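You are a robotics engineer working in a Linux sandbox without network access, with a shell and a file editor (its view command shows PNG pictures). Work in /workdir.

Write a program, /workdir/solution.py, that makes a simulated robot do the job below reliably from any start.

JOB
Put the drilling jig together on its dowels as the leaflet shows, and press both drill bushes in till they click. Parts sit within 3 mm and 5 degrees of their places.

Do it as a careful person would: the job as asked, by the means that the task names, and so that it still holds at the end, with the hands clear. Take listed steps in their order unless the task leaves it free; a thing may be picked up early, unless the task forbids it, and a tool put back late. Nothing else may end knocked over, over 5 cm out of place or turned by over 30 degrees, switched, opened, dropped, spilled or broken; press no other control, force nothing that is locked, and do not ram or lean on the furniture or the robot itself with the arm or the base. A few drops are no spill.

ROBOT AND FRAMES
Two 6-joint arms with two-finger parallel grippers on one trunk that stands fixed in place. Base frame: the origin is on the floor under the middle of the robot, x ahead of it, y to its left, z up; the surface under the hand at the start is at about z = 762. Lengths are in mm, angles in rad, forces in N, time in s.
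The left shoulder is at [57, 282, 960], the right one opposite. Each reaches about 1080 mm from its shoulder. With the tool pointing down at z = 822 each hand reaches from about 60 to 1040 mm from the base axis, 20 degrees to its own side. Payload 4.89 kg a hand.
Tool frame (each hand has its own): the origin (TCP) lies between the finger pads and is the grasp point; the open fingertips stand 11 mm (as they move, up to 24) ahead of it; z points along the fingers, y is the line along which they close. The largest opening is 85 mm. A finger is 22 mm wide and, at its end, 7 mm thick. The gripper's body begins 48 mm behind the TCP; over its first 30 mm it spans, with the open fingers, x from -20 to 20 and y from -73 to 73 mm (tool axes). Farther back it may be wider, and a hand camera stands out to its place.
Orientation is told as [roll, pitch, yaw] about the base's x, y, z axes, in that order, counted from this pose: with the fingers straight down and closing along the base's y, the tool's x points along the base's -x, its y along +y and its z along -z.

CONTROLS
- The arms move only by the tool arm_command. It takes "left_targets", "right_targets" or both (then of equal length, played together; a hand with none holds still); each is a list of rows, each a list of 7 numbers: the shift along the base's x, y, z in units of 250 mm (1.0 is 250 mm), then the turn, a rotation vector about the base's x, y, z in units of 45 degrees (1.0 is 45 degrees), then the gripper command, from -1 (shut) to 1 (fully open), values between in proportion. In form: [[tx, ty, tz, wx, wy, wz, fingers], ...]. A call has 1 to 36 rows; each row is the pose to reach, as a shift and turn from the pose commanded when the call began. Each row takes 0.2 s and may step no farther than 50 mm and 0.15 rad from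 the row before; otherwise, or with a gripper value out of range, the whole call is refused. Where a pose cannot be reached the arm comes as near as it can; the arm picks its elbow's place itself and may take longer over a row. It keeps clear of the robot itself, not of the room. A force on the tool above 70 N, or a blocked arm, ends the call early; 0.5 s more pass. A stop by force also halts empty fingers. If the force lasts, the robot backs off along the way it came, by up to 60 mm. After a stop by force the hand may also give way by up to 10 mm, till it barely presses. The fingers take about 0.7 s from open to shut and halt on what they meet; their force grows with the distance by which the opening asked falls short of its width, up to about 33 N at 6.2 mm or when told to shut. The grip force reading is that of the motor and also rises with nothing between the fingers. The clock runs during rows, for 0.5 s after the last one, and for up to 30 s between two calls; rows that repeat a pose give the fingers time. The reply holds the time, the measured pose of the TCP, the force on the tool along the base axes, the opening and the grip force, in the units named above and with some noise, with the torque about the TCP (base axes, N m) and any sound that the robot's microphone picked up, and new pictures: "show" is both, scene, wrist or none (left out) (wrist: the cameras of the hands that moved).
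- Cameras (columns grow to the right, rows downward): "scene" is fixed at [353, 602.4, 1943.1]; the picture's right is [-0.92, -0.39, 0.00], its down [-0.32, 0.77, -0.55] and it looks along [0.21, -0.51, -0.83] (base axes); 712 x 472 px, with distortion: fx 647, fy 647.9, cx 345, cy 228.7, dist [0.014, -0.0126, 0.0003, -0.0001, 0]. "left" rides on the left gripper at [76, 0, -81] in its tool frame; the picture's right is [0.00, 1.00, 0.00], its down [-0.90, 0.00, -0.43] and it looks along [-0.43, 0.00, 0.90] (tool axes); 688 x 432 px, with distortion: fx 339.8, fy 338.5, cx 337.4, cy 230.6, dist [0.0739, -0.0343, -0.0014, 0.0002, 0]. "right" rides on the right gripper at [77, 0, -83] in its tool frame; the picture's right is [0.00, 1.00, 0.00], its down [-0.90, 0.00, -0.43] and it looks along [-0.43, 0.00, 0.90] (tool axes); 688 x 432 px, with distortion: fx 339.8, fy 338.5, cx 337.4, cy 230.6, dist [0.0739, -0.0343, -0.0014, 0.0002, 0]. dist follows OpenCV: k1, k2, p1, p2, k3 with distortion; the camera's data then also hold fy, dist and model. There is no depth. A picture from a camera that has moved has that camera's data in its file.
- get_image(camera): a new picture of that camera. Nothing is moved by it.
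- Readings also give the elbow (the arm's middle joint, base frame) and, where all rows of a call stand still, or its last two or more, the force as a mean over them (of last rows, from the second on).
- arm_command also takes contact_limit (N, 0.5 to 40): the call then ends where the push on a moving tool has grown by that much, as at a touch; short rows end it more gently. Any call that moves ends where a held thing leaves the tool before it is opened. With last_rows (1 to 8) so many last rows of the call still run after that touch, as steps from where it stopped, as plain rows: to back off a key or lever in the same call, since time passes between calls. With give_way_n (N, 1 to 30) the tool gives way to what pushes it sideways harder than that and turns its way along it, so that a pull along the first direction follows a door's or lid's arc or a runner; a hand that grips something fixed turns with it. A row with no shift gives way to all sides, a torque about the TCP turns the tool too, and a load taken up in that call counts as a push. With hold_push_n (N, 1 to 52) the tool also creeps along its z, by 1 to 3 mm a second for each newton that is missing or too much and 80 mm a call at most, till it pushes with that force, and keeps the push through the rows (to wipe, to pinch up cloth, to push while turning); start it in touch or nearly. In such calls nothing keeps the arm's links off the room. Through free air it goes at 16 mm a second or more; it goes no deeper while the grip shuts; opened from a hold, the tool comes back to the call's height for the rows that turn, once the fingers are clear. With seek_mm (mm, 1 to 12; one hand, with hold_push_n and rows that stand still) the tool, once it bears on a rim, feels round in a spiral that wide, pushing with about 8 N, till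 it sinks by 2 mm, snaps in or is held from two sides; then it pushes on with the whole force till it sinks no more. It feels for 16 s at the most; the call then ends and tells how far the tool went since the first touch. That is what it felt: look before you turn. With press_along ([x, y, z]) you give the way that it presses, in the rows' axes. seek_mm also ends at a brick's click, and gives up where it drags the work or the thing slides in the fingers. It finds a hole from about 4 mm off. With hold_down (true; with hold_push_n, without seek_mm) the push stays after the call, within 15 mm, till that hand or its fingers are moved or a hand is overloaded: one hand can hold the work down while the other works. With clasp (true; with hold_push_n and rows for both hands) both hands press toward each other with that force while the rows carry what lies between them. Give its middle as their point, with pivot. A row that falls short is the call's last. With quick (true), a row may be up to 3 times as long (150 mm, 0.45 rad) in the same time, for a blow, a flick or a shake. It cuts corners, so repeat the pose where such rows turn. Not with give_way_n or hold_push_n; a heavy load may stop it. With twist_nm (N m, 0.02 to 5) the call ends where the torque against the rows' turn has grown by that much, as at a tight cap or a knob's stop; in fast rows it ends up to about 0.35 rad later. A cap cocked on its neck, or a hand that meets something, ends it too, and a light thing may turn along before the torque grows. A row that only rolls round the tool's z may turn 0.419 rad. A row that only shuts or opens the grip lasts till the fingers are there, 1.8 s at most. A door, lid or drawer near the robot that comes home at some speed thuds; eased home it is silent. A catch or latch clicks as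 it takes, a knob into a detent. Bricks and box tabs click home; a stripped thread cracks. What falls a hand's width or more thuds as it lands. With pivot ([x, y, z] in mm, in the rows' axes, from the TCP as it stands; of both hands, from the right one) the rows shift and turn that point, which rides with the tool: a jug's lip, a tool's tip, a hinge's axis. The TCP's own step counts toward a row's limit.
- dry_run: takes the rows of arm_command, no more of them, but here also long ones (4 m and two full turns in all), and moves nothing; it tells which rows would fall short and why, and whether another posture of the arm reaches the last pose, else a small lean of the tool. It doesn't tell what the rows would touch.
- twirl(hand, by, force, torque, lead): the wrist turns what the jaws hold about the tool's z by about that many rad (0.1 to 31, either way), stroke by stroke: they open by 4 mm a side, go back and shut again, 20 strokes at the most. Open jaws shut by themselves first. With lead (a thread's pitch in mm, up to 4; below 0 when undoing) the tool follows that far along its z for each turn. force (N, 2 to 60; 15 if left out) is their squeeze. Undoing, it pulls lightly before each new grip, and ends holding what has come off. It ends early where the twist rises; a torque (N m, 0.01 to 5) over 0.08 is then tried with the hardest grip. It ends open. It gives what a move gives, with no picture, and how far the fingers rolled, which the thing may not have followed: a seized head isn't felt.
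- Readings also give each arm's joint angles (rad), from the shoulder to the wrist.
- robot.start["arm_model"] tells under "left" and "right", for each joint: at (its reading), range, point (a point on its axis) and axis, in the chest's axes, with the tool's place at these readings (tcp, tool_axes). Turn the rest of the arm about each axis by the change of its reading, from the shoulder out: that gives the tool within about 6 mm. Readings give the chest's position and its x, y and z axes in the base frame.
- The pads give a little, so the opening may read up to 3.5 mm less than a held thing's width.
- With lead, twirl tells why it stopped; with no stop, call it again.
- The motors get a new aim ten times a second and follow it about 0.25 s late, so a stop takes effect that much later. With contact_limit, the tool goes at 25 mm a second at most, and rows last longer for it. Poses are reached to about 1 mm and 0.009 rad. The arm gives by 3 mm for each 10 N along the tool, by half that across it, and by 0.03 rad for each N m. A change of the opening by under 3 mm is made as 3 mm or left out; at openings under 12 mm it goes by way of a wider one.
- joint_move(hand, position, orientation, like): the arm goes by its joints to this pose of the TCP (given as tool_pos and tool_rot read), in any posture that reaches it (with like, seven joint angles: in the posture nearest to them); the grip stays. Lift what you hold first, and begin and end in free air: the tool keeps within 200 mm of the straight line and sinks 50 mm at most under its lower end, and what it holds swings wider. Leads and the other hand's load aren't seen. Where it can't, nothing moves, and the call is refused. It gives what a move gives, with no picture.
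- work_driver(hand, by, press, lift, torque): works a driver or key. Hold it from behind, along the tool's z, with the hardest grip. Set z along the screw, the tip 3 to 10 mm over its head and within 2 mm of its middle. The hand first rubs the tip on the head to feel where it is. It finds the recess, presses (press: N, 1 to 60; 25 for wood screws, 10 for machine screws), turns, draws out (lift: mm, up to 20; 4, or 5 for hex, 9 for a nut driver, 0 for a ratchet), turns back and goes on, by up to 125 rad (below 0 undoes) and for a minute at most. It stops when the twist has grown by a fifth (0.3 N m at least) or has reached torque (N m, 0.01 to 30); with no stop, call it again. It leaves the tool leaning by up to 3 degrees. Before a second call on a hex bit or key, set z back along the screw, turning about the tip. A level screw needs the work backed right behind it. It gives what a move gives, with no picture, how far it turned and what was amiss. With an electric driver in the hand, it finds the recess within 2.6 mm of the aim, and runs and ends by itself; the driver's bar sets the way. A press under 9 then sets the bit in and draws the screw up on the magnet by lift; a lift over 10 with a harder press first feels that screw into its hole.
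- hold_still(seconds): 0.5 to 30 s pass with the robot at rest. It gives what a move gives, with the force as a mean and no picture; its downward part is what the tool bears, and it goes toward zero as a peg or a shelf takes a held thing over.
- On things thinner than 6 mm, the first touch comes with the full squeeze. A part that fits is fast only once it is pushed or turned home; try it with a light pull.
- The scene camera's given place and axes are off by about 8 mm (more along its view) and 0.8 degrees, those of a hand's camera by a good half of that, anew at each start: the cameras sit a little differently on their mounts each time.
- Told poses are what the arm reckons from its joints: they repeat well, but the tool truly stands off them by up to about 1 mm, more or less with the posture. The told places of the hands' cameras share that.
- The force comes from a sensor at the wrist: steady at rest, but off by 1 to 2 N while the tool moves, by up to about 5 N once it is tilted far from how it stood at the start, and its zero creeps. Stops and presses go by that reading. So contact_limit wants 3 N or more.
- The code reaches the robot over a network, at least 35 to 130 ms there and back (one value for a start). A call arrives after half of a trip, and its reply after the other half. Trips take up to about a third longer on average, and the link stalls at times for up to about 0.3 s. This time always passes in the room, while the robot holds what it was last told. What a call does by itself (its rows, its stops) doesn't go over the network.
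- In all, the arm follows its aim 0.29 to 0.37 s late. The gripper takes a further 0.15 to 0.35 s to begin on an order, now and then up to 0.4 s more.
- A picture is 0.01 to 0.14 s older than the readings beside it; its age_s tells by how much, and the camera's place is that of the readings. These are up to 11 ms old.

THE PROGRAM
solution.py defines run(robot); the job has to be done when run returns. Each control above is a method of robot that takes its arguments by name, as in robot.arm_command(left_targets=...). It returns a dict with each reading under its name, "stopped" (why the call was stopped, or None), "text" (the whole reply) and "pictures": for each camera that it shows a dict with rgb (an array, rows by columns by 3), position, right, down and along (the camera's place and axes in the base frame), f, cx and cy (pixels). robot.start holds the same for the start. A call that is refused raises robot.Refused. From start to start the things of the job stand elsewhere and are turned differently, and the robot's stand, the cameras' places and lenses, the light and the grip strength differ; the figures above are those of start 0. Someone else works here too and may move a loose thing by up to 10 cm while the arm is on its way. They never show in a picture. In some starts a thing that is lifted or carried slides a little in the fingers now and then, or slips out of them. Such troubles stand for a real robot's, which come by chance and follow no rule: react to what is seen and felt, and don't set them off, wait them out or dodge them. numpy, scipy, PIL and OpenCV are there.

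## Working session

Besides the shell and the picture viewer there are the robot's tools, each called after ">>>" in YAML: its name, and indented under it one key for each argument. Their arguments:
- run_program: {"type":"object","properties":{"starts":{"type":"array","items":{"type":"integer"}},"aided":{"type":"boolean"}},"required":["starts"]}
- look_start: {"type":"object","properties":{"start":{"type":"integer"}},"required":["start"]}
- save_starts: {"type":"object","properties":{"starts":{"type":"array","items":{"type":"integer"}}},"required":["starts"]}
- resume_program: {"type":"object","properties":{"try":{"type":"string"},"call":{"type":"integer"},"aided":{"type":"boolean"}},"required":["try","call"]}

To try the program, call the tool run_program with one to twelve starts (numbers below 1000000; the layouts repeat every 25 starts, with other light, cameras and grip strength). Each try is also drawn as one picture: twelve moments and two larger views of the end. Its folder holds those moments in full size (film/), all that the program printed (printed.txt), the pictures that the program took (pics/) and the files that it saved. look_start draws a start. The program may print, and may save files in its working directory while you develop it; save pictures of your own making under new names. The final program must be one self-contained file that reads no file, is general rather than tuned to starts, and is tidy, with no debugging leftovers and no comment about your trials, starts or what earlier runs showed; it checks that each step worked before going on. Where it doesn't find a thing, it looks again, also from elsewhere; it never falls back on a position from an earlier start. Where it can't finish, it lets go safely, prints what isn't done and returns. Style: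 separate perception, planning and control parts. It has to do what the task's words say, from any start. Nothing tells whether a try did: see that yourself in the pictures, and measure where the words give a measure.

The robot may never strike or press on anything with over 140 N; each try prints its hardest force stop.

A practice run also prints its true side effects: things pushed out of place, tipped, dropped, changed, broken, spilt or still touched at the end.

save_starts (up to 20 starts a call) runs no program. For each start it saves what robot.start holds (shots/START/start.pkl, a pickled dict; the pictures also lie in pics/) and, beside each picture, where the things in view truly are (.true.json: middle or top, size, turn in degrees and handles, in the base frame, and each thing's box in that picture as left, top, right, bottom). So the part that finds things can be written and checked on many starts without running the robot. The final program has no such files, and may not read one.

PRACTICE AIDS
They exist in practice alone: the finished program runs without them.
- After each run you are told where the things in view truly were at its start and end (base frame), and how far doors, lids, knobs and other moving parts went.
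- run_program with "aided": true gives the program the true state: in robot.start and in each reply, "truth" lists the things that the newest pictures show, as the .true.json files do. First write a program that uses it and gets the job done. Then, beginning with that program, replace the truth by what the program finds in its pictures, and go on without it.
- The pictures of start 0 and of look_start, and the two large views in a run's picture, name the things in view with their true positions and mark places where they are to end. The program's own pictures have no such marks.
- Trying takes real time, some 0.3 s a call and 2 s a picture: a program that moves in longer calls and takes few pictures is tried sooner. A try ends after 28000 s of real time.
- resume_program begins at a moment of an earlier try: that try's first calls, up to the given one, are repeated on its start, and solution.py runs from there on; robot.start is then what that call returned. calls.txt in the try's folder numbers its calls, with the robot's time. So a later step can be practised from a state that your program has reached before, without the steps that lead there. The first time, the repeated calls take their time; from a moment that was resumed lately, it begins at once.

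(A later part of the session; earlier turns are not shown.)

>>> resume_program:
  try: "016_start28"
  call: 368

```text
start 28: the program ran to its end; ended at 670 s after 82 calls; force stops 0; side effects: none; picture: runs/022_start28/film.png
truly, at the start (base frame, mm): backing pad middle [1012.0, -411.0, 780.0], turned -118.0 degrees; backing pad middle [819.0, -314.0, 784.0], turned 95.0 degrees; long dowel middle [760.0, 160.0, 804.0], turned -90.0 degrees; long dowel middle [760.0, 118.0, 804.0], turned -90.0 degrees; long dowel middle [760.0, 76.0, 804.0], turned -90.0 degrees; long dowel middle [815.0, 160.0, 804.0], turned -90.0 degrees; long dowel middle [815.0, 118.0, 804.0], turned -90.0 degrees; long dowel middle [815.0, 76.0, 804.0], turned -90.0 degrees; long fence middle [940.0, -306.0, 789.0], turned 96.0 degrees; short guide middle [957.0, 55.0, 789.0], turned -107.0 degrees; end stop middle [687.0, -35.0, 786.0], turned 131.0 degrees; bush bridge middle [713.0, -249.0, 780.0], turned 5.0 degrees; drill bush middle [653.0, -327.0, 772.0], turned -51.0 degrees; drill bush middle [774.0, -341.0, 784.0], turned 95.0 degrees; jig base middle [815.0, -120.0, 786.0], turned -90.0 degrees
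truly, at the end (base frame, mm): backing pad middle [815.0, -51.0, 800.0], turned -90.0 degrees; backing pad middle [815.0, -205.0, 800.0], turned -90.0 degrees; long dowel middle [848.0, 3.0, 812.0], turned -90.0 degrees; long dowel middle [847.0, -50.0, 812.0], turned -150.0 degrees; long dowel middle [847.0, -210.0, 812.0], turned -150.0 degrees; long dowel middle [782.0, -110.0, 812.0], turned -45.0 degrees; long dowel middle [783.0, -51.0, 812.0], turned -30.0 degrees; long dowel middle [783.0, 3.0, 812.0], turned -106.0 degrees; long fence middle [940.0, -306.0, 789.0], turned 96.0 degrees; short guide middle [957.0, 55.0, 789.0], turned -107.0 degrees; end stop middle [687.0, -35.0, 786.0], turned 131.0 degrees; bush bridge middle [713.0, -249.0, 780.0], turned 5.0 degrees; drill bush middle [653.0, -327.0, 772.0], turned -51.0 degrees; drill bush middle [774.0, -341.0, 784.0], turned 95.0 degrees; jig base middle [815.0, -120.0, 786.0], turned -90.0 degrees; drilling jig board middle [850.0, -120.0, 778.0], turned -90.0 degrees
truly, parts that move: extraction switch turns from 0 (shut) to 90 (open) degrees: 0 at the start, 0 to 0 on the way, 0 at the end
```

```bash
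cd /workdir && cat runs/022_start28/log.txt | cut -c1-200
```

```text
right 0 -60 0 0 cam less reading [ 0.05  0.46 -0.14] [ 0.01 -0.01 -0.09] get_image [ 0.05  0.46 -0.24] moved [0.00 0.00 0.00] ['right']
right 0 -60 0 0 cam less reading [-0.05  0.46 -0.14] [ 0.01 -0.01 -0.09] get_image [ 0.05  0.46 -0.14] moved [0.10 0.00 0.00] ['right']
right 0 -60 40 0 cam less reading [-0.52 -0.23 -0.11] [-0.02  0.04 -0.04] get_image [-0.52 -0.23 -0.11] moved [0.00 0.00 0.00] ['right']
right 0 -60 80 0 cam less reading [-0.65 -1.47 -0.10] [-0.06  0.09 -0.09] get_image [-0.65 -1.47 -0.20] moved [ 0.00  0.00 -0.10] ['right']
right 0 -60 80 0 cam less reading [-0.65 -1.47 -0.10] [-0.06  0.09 -0.09] get_image [-0.65 -1.47 -0.10] moved [0.00 0.00 0.00] ['right']
right 0 -60 -60 0 cam less reading [ 1.16  0.04 -0.18] [-0.01 -0.01 -0.09] get_image [ 1.26  0.04 -0.18] moved [0.00 0.00 0.00] ['right']
right 0 100 0 0 cam less reading [ 0.08  0.08 -0.13] [ 0.08  0.06 -0.01] get_image [ 0.09  0.09 -0.22] moved [ 0.00  0.00 -0.10] ['right']
right 0 100 -80 0 cam less reading [ 1.14 -0.22  0.18] [-0.04 -0.06 -0.12] get_image [ 1.14 -0.22  0.08] moved [ 0.00  0.00 -0.10] ['right']
right 0 0 0 30 cam less reading [ 0.16  0.02 -0.40] [ 0.06 -0.02  0.01] get_image [ 0.16  0.02 -0.31] moved [0.00 0.00 0.10] ['right']
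right -150 0 0 0 cam less reading [ 0.15 -0.22 -0.14] [ 0.05  0.03 -0.07] get_image [ 0.14 -0.12 -0.15] moved [0.00 0.10 0.00] ['right']
left 0 -60 0 0 cam less reading [-0.10 -0.25  0.14] [-0.03 -0.03  0.06] get_image [-0.10 -0.36  0.05] moved [ 0.00 -0.10 -0.10] ['left']
left 0 -60 0 0 cam less reading [-0.10 -0.25  0.05] [-0.03 -0.04  0.06] get_image [-0.10 -0.25  0.05] moved [0.00 0.00 0.00] ['left']
left 0 -60 40 0 cam less reading [0.25 0.37 0.18] [-0.03  0.08  0.08] get_image [0.14 0.28 0.08] moved [-0.10 -0.10  0.00] ['left']
left 0 -60 80 0 cam less reading [ 0.31  0.18 -0.03] [0.03 0.04 0.05] get_image [ 0.31  0.18 -0.13] moved [0.00 0.00 0.00] ['left']
left 0 -60 80 0 cam less reading [0.18 0.22 0.04] [0.00 0.04 0.04] get_image [0.18 0.23 0.04] moved [ 0.00 -0.10  0.00] ['left']
left 0 -60 -60 0 cam less reading [-0.26 -0.26 -0.21] [0.02 0.00 0.10] get_image [-0.26 -0.26 -0.21] moved [0.00 0.00 0.00] ['left']
left 0 100 0 0 cam less reading [ 0.10 -0.22  0.31] [0.07 0.03 0.01] get_image [ 0.09 -0.21  0.30] moved [0.00 0.00 0.00] ['left']
left 0 100 -80 0 cam less reading [-0.25 -0.24  0.04] [-0.03 -0.06  0.07] get_image [-0.25 -0.14  0.04] moved [0.00 0.00 0.00] ['left']
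left 0 0 0 30 cam less reading [-0.21 -0.06 -0.09] [0.01 0.04 0.10] get_image [-0.21 -0.06 -0.09] moved [0.00 0.00 0.10] ['left']
left -150 0 0 0 cam less reading [ 0.14 -0.32  0.06] [0.01 0.01 0.01] get_image [ 0.14 -0.32  0.16] moved [0.00 0.00 0.10] ['left']
```

```bash
cd /workdir; ls; wc -l dev/*.py; cat build.sh; cat dev/p40_arm.py
```

```text
build.sh
dev
dev_bak1
dev_bak2
dev_bak3
exp
pics
runs
shots
solution.py
start0
tmp
    21 dev/base.py
    18 dev/e1.py
    21 dev/e2.py
    56 dev/e3.py
    69 dev/e4.py
    23 dev/e5.py
    16 dev/e6.py
    17 dev/e7.py
   103 dev/p00_head.py
   153 dev/p10_shapes.py
    79 dev/p12_kit.py
    98 dev/p14_parts.py
   113 dev/p16_bench.py
   210 dev/p20_view.py
    83 dev/p22_calib.py
    20 dev/p24_board.py
   247 dev/p26_find.py
    80 dev/p30_kin.py
   132 dev/p32_room.py
   258 dev/p34_hold.py
   153 dev/p40_arm.py
   307 dev/p50_skills.py
   254 dev/p60_job.py
    72 dev/xlib.py
  2603 total
#!/bin/bash
# build.sh dev | final
cd /workdir
if [ "$1" = final ]; then cat dev/p[0-8]*.py | grep -v '#D$' > solution.py; else cat dev/p[0-8]*.py dev/xlib.py $2 > solution.py; fi
python -c "import ast;ast.parse(open('solution.py').read())"; python -m pyflakes solution.py 2>/dev/null | head; wc -l solution.py


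# ======================================================================================
# Control: one arm
# ======================================================================================

ROWS_PER_CALL, ROW_SHIFT, ROW_TURN = 36, 44.0, 0.135


class Trouble(Exception):
    """Something didn't go as planned; the text tells what."""


def rows_along(leg):
    """Poses along a leg, evenly spaced and each within one row's step of the one before."""
    shifts = np.linalg.norm(np.diff(leg[:, :3, 3], axis=0), axis=1)
    turns = np.linalg.norm(turn_of(leg[1:, :3, :3] @ leg[:-1, :3, :3].transpose(0, 2, 1)), axis=1)
    along = np.r_[0, np.cumsum(np.maximum(shifts / ROW_SHIFT, turns / ROW_TURN) + 1e-9)]
    marks = np.interp(np.linspace(0, along[-1], int(along[-1]) + 2)[1:-1], along, np.arange(len(leg)))
    return [blend(leg[int(mark)], leg[int(mark) + 1], mark % 1) for mark in marks] + [leg[-1]]


class Arm:
    """Moves one hand. Its poses are those of the true gripper, in the work frame."""

    def __init__(self, robot, side):
        self.robot, self.side = robot, side
        self.sign = 1 if side == "left" else -1
        self.kinematics = Kinematics(robot.start, side)
        self.reading = robot.start
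        self.opening = OPEN
        self.gripper = np.eye(4)
        self.told_mount = inverse(self.told_pose) @ told_place(robot.start["pictures"][side])
        self.mount, self.cast = self.told_mount, (0.0, 0.0)
        self.told_aim, self.averaged = self.told_pose, 1
        self.clicks = 0
        self.zero = np.zeros(3)  # what the force reads with nothing touched

    def read(self, name):
        return np.array(self.reading[f"{self.side}_{name}"], float)

    def from_told(self, tool):
        return inverse(self.kinematics.origin) @ tool @ self.gripper

    @property
    def told_pose(self):
        return pose(self.read("tool_pos"), Rotation.from_euler("xyz", self.read("tool_rot")).as_matrix() @ DOWN)

    @property
    def pose(self):
        return self.from_told(self.told_pose)

    @property
    def aim(self):
        """The commanded pose. The tool scatters round it, so moves are reckoned from it and not from the last reading."""
        return self.from_told(self.told_aim)

    @property
    def gap(self):
        return float(self.read("finger_gap"))

    @property
    def force(self):
        return self.read("contact_force") @ self.kinematics.origin[:3, :3]

    def set_calibration(self, mount, gripper, base):
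        """Takes the true places of camera and gripper, and moves the work frame onto the base."""
        self.gripper, self.mount = gripper, inverse(gripper) @ mount
        self.kinematics.origin = self.kinematics.origin @ pose(base[:3, 3], turn(Z * turn_of(base[:3, :3])[2]))

    def command(self, targets, touching=False, **options):
        """Plays one row for each pose; returns why it stopped, or None."""
        begin, targets = self.told_aim, self.kinematics.origin @ np.array(targets) @ inverse(self.gripper)
        fingers = np.clip(2 * self.opening / OPEN - 1, -1, 1)
        rows = [np.r_[(row - begin)[:3, 3] / 250, turn_of(row[:3, :3] @ begin[:3, :3].T) / (np.pi / 4), fingers].tolist()
                for row in targets]
        try:
            self.reading = self.robot.arm_command(**{f"{self.side}_targets": rows}, **options)
        except self.robot.Refused as refusal:
            raise Trouble(f"a move was refused ({refusal})") from refusal
        stopped, aim = self.reading["stopped"], targets[-1]
        self.clicks += any(line.startswith("heard") and ("snap" in line or "click" in line)
                           for line in self.reading["text"].splitlines())
        if stopped and "row's line" in stopped:
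            way = unit((aim - begin)[:3, 3])
            aim = pose(aim[:3, 3] + way * ((self.told_pose - aim)[:3, 3] @ way), aim[:3, :3])
        elif stopped or "hold_push_n" in options:
            aim, self.averaged = self.told_pose, 0
        if not stopped and not touching and np.linalg.norm(self.force) < 4:
            self.averaged = min(self.averaged + 1, 5)
            near = np.linalg.norm(offset(aim, self.told_pose) / (2, 2, 2, 0.02, 0.02, 0.02)) < 1
            aim = blend(aim, self.told_pose, 1 / self.averaged if near else 1)
        self.told_aim = aim
        return stopped

    def play(self, legs, **options):
        """Moves along legs of poses that begin at the aim; returns why it stopped, or None."""
        rows = [row for leg in legs for row in rows_along(leg) + [leg[-1]]]
        for some in batches(rows, ROWS_PER_CALL):
            if stopped := self.command(some, **options):
                return stopped
        return None

    def follow(self, target, **options):
        """Moves to a pose on the straight way; returns why it stopped, or None."""
        return self.play([straight_leg(self.aim, target)], **options)

    def shift(self, way, pace=ROW_SHIFT, **options):
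        """Moves the aim along a straight way, pace mm a row; returns why it stopped, or None."""
        count = min(int(np.linalg.norm(way) / pace) + 1, ROWS_PER_CALL)
        return self.command([shifted(self.aim, way * (k + 1) / count) for k in range(count)], **options)

    def stand(self, rows, **options):
        return self.command([self.aim] * rows, **options)

    def seek(self, force, width):
        """Feels round for the hole that a part stands on the rim of, and pushes it in."""
        self.stand(5, hold_push_n=force, press_along=[0, 0, -1], seek_mm=width)

    def push(self, target, force):
        """Pushes down toward a pose till the tool is there, bears that force or a click is heard; then eases off.

        Under load the arm yields sideways too, which would cock the part; each step makes up for that.
        """
        clicks = self.clicks
        for _ in range(30):
            apart, felt = (target - self.pose)[:3, 3], self.force - self.zero
            log('      push',apart,felt)  #D
            if apart[2] > 0 or felt[2] > force or self.clicks > clicks:
                break
            aside = (np.clip(0.9 * apart, -0.8, 0.8) + felt / 7) * (1, 1, 0)
            if self.command([shifted(self.aim, aside - Z * np.clip((force + 2 - felt[2]) / 1.8, 1, 3))] * 2):
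                break
        self.ease()

    def ease(self):
        """Takes the load off the tool without moving it."""
        if np.linalg.norm(self.force - self.zero) > 3:
            self.command([blend(self.aim, pose(self.pose[:3, 3], self.aim[:3, :3]), share) for share in (0.4, 0.7, 1)])

    def set_opening(self, opening):
        self.opening = opening
        self.stand(2)

    def picture(self):
        self.stand(1)
        return self.robot.get_image(camera=self.side)["pictures"][self.side], self.gap

    def view_of(self, picture, gap):
        return View(picture, self.mount, self.from_told(told_place(picture) @ inverse(self.told_mount)), gap, self.cast)

    def look(self):
        return self.view_of(*self.picture())
```

```bash
cd /workdir; cat dev/p50_skills.py
```

```text
# ======================================================================================
# Control: looking, taking, inserting and pressing
# ======================================================================================

STILL_THERE = 0.33  # the support from which on a known part is believed to lie where it was
GRIP_PUSH, TIP_PUSH = 20.0, 55.0  # the hardest push on a part that is held, and with the shut fingertips
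# Where a part is tried on its dowels, one after the other: off the aim along it, across it, and by a twist.
PECKS = sorted(itertools.product((0, 1.4, -1.4, 2.8, -2.8), (0, 1.4, -1.4, 2.8, -2.8), (0, 0.016, -0.016)),
               key=lambda peck: np.linalg.norm(np.multiply(peck, (0.77, 1, 120))))[:35]


@dataclass
class Load:
    """The part in a hand."""

    arm: Arm
    route: Route
    held: np.ndarray     # its pose in the tool's frame
    width: float
    sinking: np.ndarray  # the way down in the tool's frame, as it was taken up
    support: float = 0   # how well the last pictures bear out its pose

    @property
    def part(self):
        return self.route.part

    @property
    def place(self):
        return self.arm.pose @ self.held


class Hands:
    """Works with one arm at a time, while the other waits out of the way."""

    def __init__(self, robot):
        self.arms = [Arm(robot, side) for side in ("left", "right")]
        self.reaches = [arm.kinematics for arm in self.arms]
        self.bench = Bench()
        self.unseen = [box_between((-250, -420, BENCH_LEVEL), (200, 400, 40))]  # where anything may lie
        self.busy = []  # the arms that aren't parked
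        self.load = None
        self.focus = np.zeros(3)  # where the work is going on

    @property
    def clicks(self):
        return sum(arm.clicks for arm in self.arms)

    def terrain(self):
        return Terrain(self.bench.blocks() + self.unseen)

    # ---- moving about

    def park(self, arm):
        if arm in self.busy:
            self.swing(arm, arm.kinematics.parked())
            self.busy.remove(arm)

    def travel(self, arm, target):
        for other in self.arms:
            if other is not arm:
                self.park(other)
        self.busy = [arm]
        self.swing(arm, target)

    def way_to(self, arm, target):
        load = self.load and carry(self.load.held, self.load.part.kind.skin)
        return plan_way(self.terrain(), arm.kinematics, arm.aim, target, self.load.width if self.load else arm.opening, load)

    def swing(self, arm, target):
        """Moves through free air. A hand that is hemmed in feels its way up first."""
        for _ in range(3):
            if legs := self.way_to(arm, target):
                return self.check(arm.play(legs))
            log('   HEMMED',arm.aim[:3,3],target[:3,3])  #D
            if self.way_to(arm, arm.kinematics.parked()):
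                break
            arm.shift(unit(Z - arm.aim[:3, 2]) * 30, contact_limit=8)
        raise Trouble(f"there is no free way for the {arm.side} hand")

    def check(self, stopped=None):
        """Raises Trouble if the part has left the fingers, or a move through free air was stopped."""
        if self.load and self.load.arm.gap < self.load.width - 5:
            load, self.load = self.load, None
            self.focus = load.place[:3, 3]
            raise Trouble(f"the {load.part.kind.name} slipped out of the fingers")
        if stopped:
            raise Trouble(f"a move was stopped ({stopped})")

    def picture_of(self, arm, target, distance, yaw=0.0, lean=0.0):
        """Takes a picture of a point with a hand's camera; None if the hand can't get there."""
        tool = plan_view(self.terrain(), arm.kinematics, arm.mount, np.array(target, float), distance, rad(yaw), rad(lean))
        if tool is None:
            return None
        self.travel(arm, tool)
        return arm.picture()

    def find_jig(self, views):
        """Corrects the jig's pose; tells how far it has moved."""
        others = [block for part in self.bench.known() for block in part.kind.shape.at(part.place)]
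        others += self.load.part.kind.shape.at(self.load.place) if self.load else []
        fit, before = fit_jig(views, self.bench, others), self.bench.base
        log(f'   jig sup {fit.support:.2f} n {fit.count}',offset(self.bench.base,fit.place)*DEG); keep('jig',views[-1],items=[(self.bench.jig(),fit.place)])  #D
        if fit.support > 0.4:
            self.bench.move_base(pose(fit.place[:3, 3], turn(Z * turn_of(fit.place[:3, :3])[2])))
        return np.abs(carry(self.bench.base, HOLES) - carry(before, HOLES)).max()

    def fit_in_jig(self, views, part, near):
        """The fit of a part that is thought to sit at a pose in the jig."""
        sway = 1.0 / part.kind.radius
        belief = Belief(near, (0.8, 0.8, 0.3, sway, sway, sway))
        return fit_shape(views, part.kind.shape, belief, (5, 3, 2), self.bench.blocks(part))

    # ---- taking a part

    def take(self, route, move):
        arm, part, kind = self.arms[move.hand], route.part, route.part.kind
        self.focus = part.place[:3, 3]
        arm.opening = opening_for(move.width, move.skew)
        self.travel(arm, backed(move.tool, STAND_OFF))
        view = arm.look()
        seen = sighting([view], kind, move.place, self.bench.blocks(part), 1.5)
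        log(f'  take {kind.name} {arm.side} lean {np.degrees(np.arccos(min(1,-move.tool[2,2]))):.0f} skew {move.skew} w {move.width:.0f} cost {move.cost:.1f} sup {seen.support:.2f} merit {seen.merit:.2f}',offset(move.place,seen.place)*DEG,'at',move.place[:3,3].round(),truth_error(arm,kind,seen.place)); keep('take',view,items=[(kind.name,seen.place)])  #D
        if seen.support < STILL_THERE or np.linalg.norm((seen.place - move.place)[:3, 3]) > 6:
            part.place = None
            raise Trouble(f"the {kind.name} isn't where it was")
        part.place, tool = seen.place, seen.place @ inverse(move.place) @ move.tool
        self.check(arm.follow(backed(tool, 36)))
        if arm.follow(tool, contact_limit=8) and np.linalg.norm(offset(arm.pose, tool)[:3]) > 2.5:
            log('   met',offset(tool,arm.pose)*DEG,arm.force)  #D
            self.bench.failed.append((self.focus, tool, False))
            arm.follow(backed(tool, STAND_OFF))
            raise Trouble(f"the fingers met something on their way to the {kind.name}")
        arm.set_opening(SHUT)
        log('   gap',arm.gap,'F',arm.force,'off',offset(tool,arm.pose)*DEG)  #D
        if not -4 < arm.gap - move.width < 2.5 + 20 * abs(move.skew):
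            self.bench.failed.append((self.focus, tool, arm.gap < 3))
            part.place = part.place if arm.gap > 3 else None
            self.let_go(arm, max(arm.gap, move.width))
            raise Trouble(f"the fingers didn't close on the {kind.name} as they should")
        closing = np.eye(3)[np.abs((inverse(move.place) @ move.tool)[:3, 1]).argmax()]
        held = squared_in_fingers(kind, inverse(arm.pose) @ part.place, closing)
        self.load, part.place = Load(arm, route, held, move.width, -arm.pose[2, :3]), None
        self.check(arm.shift(Z * 36, pace=8))

    def let_go(self, arm, width):
        if self.load:
            self.load.part.place, self.load = self.load.place, None
        arm.set_opening(opening_for(width))
        arm.follow(backed(arm.aim, STAND_OFF))

    def drag(self, part):
        """Draws a part that can't be grasped into the open, with the shut fingertips on its top."""
        self.focus = part.place[:3, 3]
        plan = plan_drag(self.bench, self.reaches, part)
        if plan is None:
            raise Trouble(f"the {part.kind.name} can't be grasped where it lies")
        hand, tool, way = plan
        arm = self.arms[hand]
        arm.opening = SHUT
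        self.travel(arm, shifted(tool, Z * 24))
        log('  drag',part.kind.name,arm.side,way,truth_error(arm,part.kind,part.place))  #D
        if arm.shift(-Z * 30, pace=2, contact_limit=4):
            arm.shift(way, pace=3, hold_push_n=6, press_along=[0, 0, -1])
        log('   dragged',arm.force,said(arm),truth_error(arm,part.kind,part.place))  #D
        part.place = None
        arm.shift(Z * 40)

    # ---- putting it down

    def hover(self, bias):
        """Carries the part to just above where it is best put down; returns that move and views from there."""
        load, arm, kind = self.load, self.load.arm, self.load.part.kind
        for _ in range(4):
            for move in itertools.islice(load.route.putting(self.arms.index(arm), load.held, load.width, bias), 6):
                above = shifted(move.tool, Z * (kind.depth * move.home + 7))
                if self.way_to(arm, shifted(above, Z * 20)):
                    break
            else:
                raise Trouble(f"the {kind.name} can't be put anywhere as it is held")
            self.travel(arm, shifted(above, Z * 20))
            self.focus, views = move.place[:3, 3], [arm.look()]
            touched = arm.follow(above, contact_limit=6)
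            self.check()
            views.append(arm.look())
            fit = fit_held(views, kind, load.held, load.sinking)
            log(f'   held sup {fit.support:.2f} n {fit.count}',np.r_[fit.place[:3,3]-load.held[:3,3],turn_of(fit.place[:3,:3]@load.held[:3,:3].T)[1]*57.3],truth_error(arm,kind,views[-1].tool@fit.place),'TOUCHED' if touched else '',f'home {move.home} lean {np.degrees(np.arccos(min(1,-move.tool[2,2]))):.0f}'); [keep('held',v,items=[(kind.name,v.tool@fit.place)],before=load.held,sinking=load.sinking) for v in views]  #D
            slid = np.abs(carry(fit.place, kind.core) - carry(load.held, kind.core)).max()
            load.held, load.support = fit.place, fit.support
            if slid < 2.5 and not (touched and move.home):
                return move, views
            self.check(arm.shift(Z * 20))
        raise Trouble(f"the {kind.name} can't be brought to its place")

    def set_down(self):
        """Lowers the part till it stands on something, and lets go."""
        load, arm = self.load, self.load.arm
        arm.zero = arm.force
        for _ in range(6):
            if arm.shift(-Z * 50, pace=2, contact_limit=4):
                break
        arm.ease()
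        log('   set at',load.place[:3,3],load.place[:3,2],arm.force,truth_error(arm,load.part.kind,load.place))  #D
        self.focus = load.place[:3, 3]
        self.let_go(arm, load.width)
        place = load.part.place
        sunk = -self.bench.terrain(load.part).room(place[None], load.part.kind.skin, 0)[0]
        load.part.place = shifted(place, Z * sunk) if abs(sunk) < 3 else None

    def peck(self, goal):
        """Tries a drilled part on the tips of its dowels, afresh at spot after spot; False if it doesn't go over them.

        Dowels sway along with a part that is rubbed on them, and a long bar that is pushed tips in the fingers and wedges.
        """
        load, arm = self.load, self.load.arm
        for along, across, twist in PECKS:
            tool = shifted(nudged(goal, np.r_[along, across, 0, 0, 0, twist]), Z * load.part.kind.depth) @ inverse(load.held)
            arm.command([shifted(tool, Z * rise) for rise in (4.5, 4.5, 2, -0.5, -2.5, -4.5, -4.5, -4.5)], touching=True)
            log(f'   peck {along} {across} {twist}',(load.place-goal)[:3,3],arm.force-arm.zero)  #D
            self.check()
            if (arm.force - arm.zero)[2] < 2.2:
                return True
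            arm.command([shifted(tool, Z * 4.5)] * 2, touching=True)
        return False

    def sink(self, goal, search_width):
        """Lowers the part into its seat, feeling round for it if it stands on the rim; False if it doesn't enter."""
        load, arm, kind = self.load, self.load.arm, self.load.part.kind

        def height():
            return (load.place - goal)[2, 3]

        def entered():
            return height() < kind.depth - (2 if kind.round else 2.5)

        for force in (12, 18):
            for rise in (7, 4.5):
                arm.follow(shifted(goal @ inverse(load.held), Z * (kind.depth + rise)))
            arm.zero = arm.force
            log('   aligned',np.r_[load.place[:3,3]-goal[:3,3],turn_of(load.place[:3,:3]@goal[:3,:3].T)]*DEG)  #D
            if kind in DRILLED and force == 12 and not self.peck(goal):
                if kind is FENCE:
                    return False
                continue
            arm.shift(-Z * (height() + 3), pace=2, contact_limit=force - 3)
            log(f'   down h {height():.1f}',load.place[:2,3]-goal[:2,3],'F',arm.force,said(arm),truth_error(arm,kind,goal))  #D
            if not entered():
                arm.seek(force, search_width)
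                log(f'   SEEK h {height():.1f}',load.place[:2,3]-goal[:2,3],'F',arm.force,said(arm),truth_error(arm,kind,goal))  #D
            self.check()
            if entered():
                return True
            arm.shift(Z * 7)
        return False

    def insert(self, step, move, views, search_width):
        """Brings the part into its seat, as far as it goes while the fingers hold it; False if it doesn't enter."""
        load, arm, kind = self.load, self.load.arm, self.load.part.kind
        if self.find_jig(views) > 5:
            return False
        if kind is BUSH:
            bridge = next(part for part in self.bench.parts if part.kind is BRIDGE)
            bridge.place = self.fit_in_jig(views, bridge, bridge.place).place
        goal = nearest_equal(kind, self.bench.entry(step), move.place)
        if not self.sink(goal, search_width):
            return False
        if (left := (load.place - goal)[2, 3]) > 1.2:
            arm.push(goal @ inverse(load.held) if kind is DOWEL else shifted(arm.pose, -Z * left), GRIP_PUSH)
            log(f'   more h {(load.place-goal)[2,3]:.1f}',load.place[:2,3]-goal[:2,3],'F',arm.force,said(arm),truth_error(arm,kind,goal))  #D
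        arm.ease()
        place = shifted(self.bench.goal(step), Z * max((load.place - goal)[2, 3], 0))
        self.let_go(arm, load.width)
        load.part.place = place
        return True

    def press(self, arm, part, step, clicked):
        """Feels with the shut fingertips how high a part stands in its seat, and presses it home; False if it stays up."""
        kind, goal = part.kind, self.bench.goal(step)
        self.focus = goal[:3, 3]
        top = Z * kind.skin[:, 2].max()
        home = plan_press(self.bench.terrain(part), arm.kinematics, carry(goal, top), arm.pose)
        if home is None:
            raise Trouble(f"the {kind.name} can't be reached to press it")
        touch = shifted(home, carry(nearest_equal(kind, part.place, goal), top) - carry(goal, top))
        arm.opening, clicks = SHUT, arm.clicks
        self.travel(arm, shifted(touch, Z * 24))
        arm.zero = arm.force

        def height():
            return (arm.pose - home)[2, 3]

        if not arm.follow(shifted(touch, Z * 3), contact_limit=6):
            arm.shift(-Z * (height() + 6), pace=2, contact_limit=6)
        log(f'   press 8 h {height():.1f}',(arm.pose-home)[:2,3],'F',arm.force,said(arm),truth_error(arm,kind,goal))  #D
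        if kind is BUSH and not clicked and height() > -3:
            arm.push(shifted(home, -Z * 3), TIP_PUSH)
            log(f'   press 55 h {height():.1f}',(arm.pose-home)[:2,3],'clicks',arm.clicks-clicks,truth_error(arm,kind,goal))  #D
        elif height() > 1.2:
            arm.push(shifted(home, Z * 0.3), TIP_PUSH)
            log(f'   press 55 h {height():.1f}',(arm.pose-home)[:2,3],truth_error(arm,kind,goal))  #D
        left = height()
        part.place = shifted(goal, Z * max(left, 0))
        arm.shift(Z * 14, pace=10)
        arm.opening = 50
        arm.shift(Z * 35)
        return abs(left) < 1.5
```

```bash
cd /workdir; cat dev/p60_job.py
```

```text
# ======================================================================================
# The job
# ======================================================================================

SURE, LIKELY = 0.56, 0.34  # the merits from which on a sighting is believed: at once, and when nothing better shows
TRIES_PER_STEP = 14
# How the left hand's camera looks; the right one mirrors it. At the base: y, distance, yaw, lean and opening.
CALIBRATION_LOOKS = [(20, 215, 0, 0, OPEN), (50, 185, 0, 0, 42), (40, 220, 80, 0, OPEN), (30, 210, -60, -20, 60)]
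# Over its half of the bench: x, y and yaw.
NEAR_TARGETS = [(100, 60, 0), (95, 260, -15), (-90, 260, 15), (-110, 60, 0)]
FAR_TARGETS = [(-260, 100, 0), (-250, 360, 15), (-40, 430, 0), (190, 370, -30)]


class Job(Hands):
    """Finds the things, and works through the leaflet's steps."""

    def __init__(self, robot):
        super().__init__(robot)
        self.robot = robot
        self.first_views, self.first_bench = [], Bench()  # the bench as it was before the work began
        self.troubled = False

    # ---- getting ready

    def begin(self):
        """Finds the jig, how the cameras sit on the hands, and the parts."""
        self.find_workplace()
        views = []
        for arm in self.arms:
            self.calibrate(arm)
            views += self.survey(arm, NEAR_TARGETS)
        self.take_stock(views, SURE)
        self.search_widely(views, [FAR_TARGETS])
        self.first_views, self.unseen = views, []
        self.first_bench.parts = [copy.copy(part) for part in self.bench.parts]

    def find_workplace(self):
        """Lays the work frame roughly onto the jig. While the board doesn't show, the hands' cameras look about."""
        pictures = list(self.robot.start["pictures"].values())
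        looks = itertools.product((-35, 35), self.arms)
        while (rough := find_board([View(picture, told_place(picture)) for picture in pictures])) is None:
            yaw, arm = next(looks, (None, None))
            if arm is None:
                raise Trouble("the board isn't to be seen")
            self.check(arm.follow(pose(arm.aim[:3, 3], tool_axes(rad(yaw * arm.sign), rad(15)))))
            pictures.append(arm.picture()[0])
        for arm in self.arms:
            arm.kinematics.origin = rough
        self.busy = list(self.arms)

    def calibrate(self, arm):
        """Looks at the base from several sides; if it shows in too few pictures, also from farther back and ahead."""
        pictures, found = [], []
        for x in (0, -60, 60):
            for y, distance, yaw, lean, arm.opening in CALIBRATION_LOOKS:
                if picture := self.picture_of(arm, (x, y, 0), distance, arm.sign * yaw, lean):
                    pictures.append(picture)
                    view = arm.view_of(*picture)
                    if (base := find_base(view, 0)) is not None:
                        found.append((view, base))
            log('  calibration views',len(found))  #D
            if len(found) >= 3:
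                arm.set_calibration(*calibrate(*zip(*found), arm.mount))
                arm.cast = colour_cast([arm.view_of(*picture) for picture in pictures])
                return
        raise Trouble("the jig's base isn't to be seen")

    # ---- finding the parts

    def views_of(self, arm, targets, distance):
        """Views of the targets (x, y, yaw) that the hand can get to."""
        arm.opening = OPEN
        pictures = [self.picture_of(arm, (x, y, -20), distance, yaw) for x, y, yaw in targets]
        views = [arm.view_of(*picture) for picture in pictures if picture]
        [keep('survey',v,items=[]) for v in views]  #D
        return views

    def survey(self, arm, targets, turned=0):
        return self.views_of(arm, [(x, arm.sign * y, arm.sign * (yaw + turned)) for x, y, yaw in targets], 300)

    def nearest_arm(self, point):
        """The hand that is out, unless the point is well on the other's side."""
        def effort(arm):
            return np.linalg.norm((arm.kinematics.shoulder - point)[:2]) - 120 * (arm in self.busy)

        return min(self.arms, key=effort)

    def look_round(self, point, turned=0):
        return self.views_of(self.nearest_arm(point), [(*point[:2], yaw + turned) for yaw in (-60, 0, 60)], 230)

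    def check_stock(self, views):
        """Corrects the places of the loose parts, and forgets those that the views show empty."""
        for part in self.bench.known():
            others, inside = self.bench.blocks(part), carry(part.place, part.kind.core)
            if sum(view.shows(inside, others).mean() > 0.7 for view in views) > 1:
                seen = sighting(views, part.kind, part.place, others, 1.5, level=True)
                part.place = seen.place if seen.merit > LIKELY and seen.support > 0.45 else None
                log('  stock',part.kind.name,round(seen.support,2),round(seen.merit,2),seen.place[:3,3].round())  #D

    def is_clutter(self, kind, seen):
        """Whether the first views show the same as a sighting, though no such part lay there."""
        return (all(np.linalg.norm((part.place - seen.place)[:3, 3]) > kind.radius for part in self.first_bench.known(kind))
                and sighting(self.first_views, kind, seen.place, self.first_bench.blocks(), 1.5).merit > 0.75 * seen.merit)

    def take_stock(self, views, least, middle=np.zeros(3), reach=1000.0):
        """Looks in the views for the parts that aren't known, and believes sightings from a least merit on."""
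        for kind, group in itertools.groupby(self.bench.missing(), lambda part: part.kind):
            parts = list(group)
            found = [(seen.merit + 0.15, seen) for seen in find_seated(views, self.bench, parts[0])
                     if seen.merit > LIKELY + 0.04]
            found += [(seen.merit, seen) for seen in find_resting(views, self.bench, parts[0], middle, reach)
                      if seen.merit > least and not self.is_clutter(kind, seen)]
            for _, seen in sorted(found, key=lambda ranked: -ranked[0]):
                if parts and self.bench.has_room(kind, seen.place) and not self.bench.proved_empty(seen.place):
                    parts.pop(0).place = seen.place
                    log('  spot',kind.name,round(seen.merit,2),seen.place[:3,3].round(),seen.place[:3,2].round(1))  #D

    def search_widely(self, views, areas, turned=0):
        """Adds views of more and more of the bench till all parts are known."""
        for targets in areas:
            if self.bench.missing():
                for arm in sorted(self.arms, key=lambda arm: arm not in self.busy):
                    views += self.survey(arm, targets, turned)
                self.take_stock(views, SURE)
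        self.take_stock(views, LIKELY)

    def search(self, tries):
        """Finds out how things stand: round where the work went on, and then farther off if a part is missing."""
        turned = 25 * (tries % 3 - 1)
        views = self.look_round(self.focus, turned)
        self.find_jig(views)
        self.check_stock(views)
        self.take_stock(views, SURE, self.focus, 190)
        self.search_widely(views, [NEAR_TARGETS, FAR_TARGETS], turned)

    # ---- the steps

    def choose(self, step):
        """The best route and first move for a step. A part that has fallen onto the jig is taken first."""
        kind, base = STEPS[step][0], BASE.at(self.bench.base)[0]
        parts = self.bench.known(kind)
        if not parts:
            raise Trouble(f"no {kind.name} is to be seen")
        fallen = [part for part in parts if base.distance(part.place[:3, 3] * (1, 1, 0)) < 5]
        if fallen and (plan := plan_step(self.bench, self.reaches, fallen, step))[1].cost < np.inf:
            return plan
        return plan_step(self.bench, self.reaches, parts, step)

    def bring(self, step, tries):
        """Brings a part into the step's seat, or at least a stage nearer to it."""
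        route, move = self.choose(step)
        if move.cost == np.inf or self.bench.failures_at(route.part.place) > 2:
            self.check_stock(self.look_round(route.part.place[:3, 3]))
            if route.part.place is not None:
                self.drag(route.part)
            self.troubled = True
            return
        self.take(route, move)
        for search_width in (2, 4):
            move, views = self.hover(-tries / 2)
            if not move.home:
                self.set_down()
                return
            if self.load.support < 0.45 - tries / 20:
                raise Trouble(f"the {route.part.kind.name} doesn't sit in the fingers as it should")
            if self.insert(step, move, views, search_width):
                return
        raise Trouble(f"the {route.part.kind.name} doesn't go in")

    def finish(self, part, step, clicked):
        """Presses a seated part home and checks by a picture that it is in its place."""
        arm = self.nearest_arm(part.place[:3, 3])
        if self.press(arm, part, step, clicked):
            views = [arm.look()]
            self.find_jig(views)
            goal = self.bench.goal(step)
            fit = self.fit_in_jig(views, part, goal)
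            log(f'   check {fit.support:.2f} n {fit.count}',offset(goal,fit.place)*DEG,truth_error(arm,part.kind,goal)); keep('check',views[0],items=[(part.kind.name,fit.place)])  #D
            if fit.support > 0.55 and np.linalg.norm(offset(goal, fit.place)[:3]) < 2.8:
                part.place, part.step = fit.place, step
                return
        part.place = None
        raise Trouble(f"the {part.kind.name} isn't home")

    def put_away(self):
        """Sets down what the hand holds, on a free spot if it can get to one, and else where it is."""
        try:
            if self.load:
                self.hover(np.inf)
        except Trouble as trouble:
            print(f"While a part was put away, {trouble}.")
        if self.load:
            self.set_down()

    def do_step(self, step):
        """Works at a step till it is done."""
        for tries in range(TRIES_PER_STEP):
            log(f'STEP {step} try {tries} t {self.robot.now:.0f} call {self.robot.calls}'); snapshot(self,step,tries)  #D
            try:
                if self.troubled or not self.bench.known(STEPS[step][0]):
                    self.put_away()
                    self.search(tries)
                self.troubled, clicks = False, self.clicks
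                if self.bench.seated(step) is None:
                    self.bring(step, tries)
                if part := self.bench.seated(step):
                    self.finish(part, step, self.clicks > clicks)
                    return
            except Trouble as trouble:
                print(f"Step {step + 1}: {trouble}.")
                log('TROUBLE',trouble)  #D
                self.troubled = True
        raise Trouble(f"step {step + 1} can't be done")

    def inspect(self):
        """Looks over the finished jig, and opens anew the step of any part that should show and doesn't."""
        views = self.look_round(carry(self.bench.base, POCKETS[1] / 2))
        self.find_jig(views)
        for part in self.bench.placed():
            fit = self.fit_in_jig(views, part, part.place)
            log(f'   final {part.step} {fit.support:.2f} n {fit.count}',offset(self.bench.goal(part.step),fit.place)[:3])  #D
            if fit.count > 40 and fit.support < 0.3:
                part.place = part.step = None

    def work(self):
        for _ in range(2):
            if self.bench.open_steps():
                for step in self.bench.open_steps():
                    self.do_step(step)
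                self.inspect()

    def leave(self):
        """Lets go of what is held, and takes the hands away."""
        for action in (self.put_away, *(functools.partial(self.park, arm) for arm in self.arms)):
            try:
                action()
            except Trouble as trouble:
                print(f"While the hands were taken away, {trouble}.")


def run(robot):
    job = Job(robot)
    try:
        job.begin()
        job.work()
    except Trouble as trouble:
        print(f"Giving up: {trouble}.")
        log('GAVE UP',trouble)  #D
    finally:
        job.leave()
    undone = [f"step {step + 1} ({STEPS[step][0].name})" for step in job.bench.open_steps()]
    print("Not done: " + ", ".join(undone) + "." if undone else "The jig is put together.")
```

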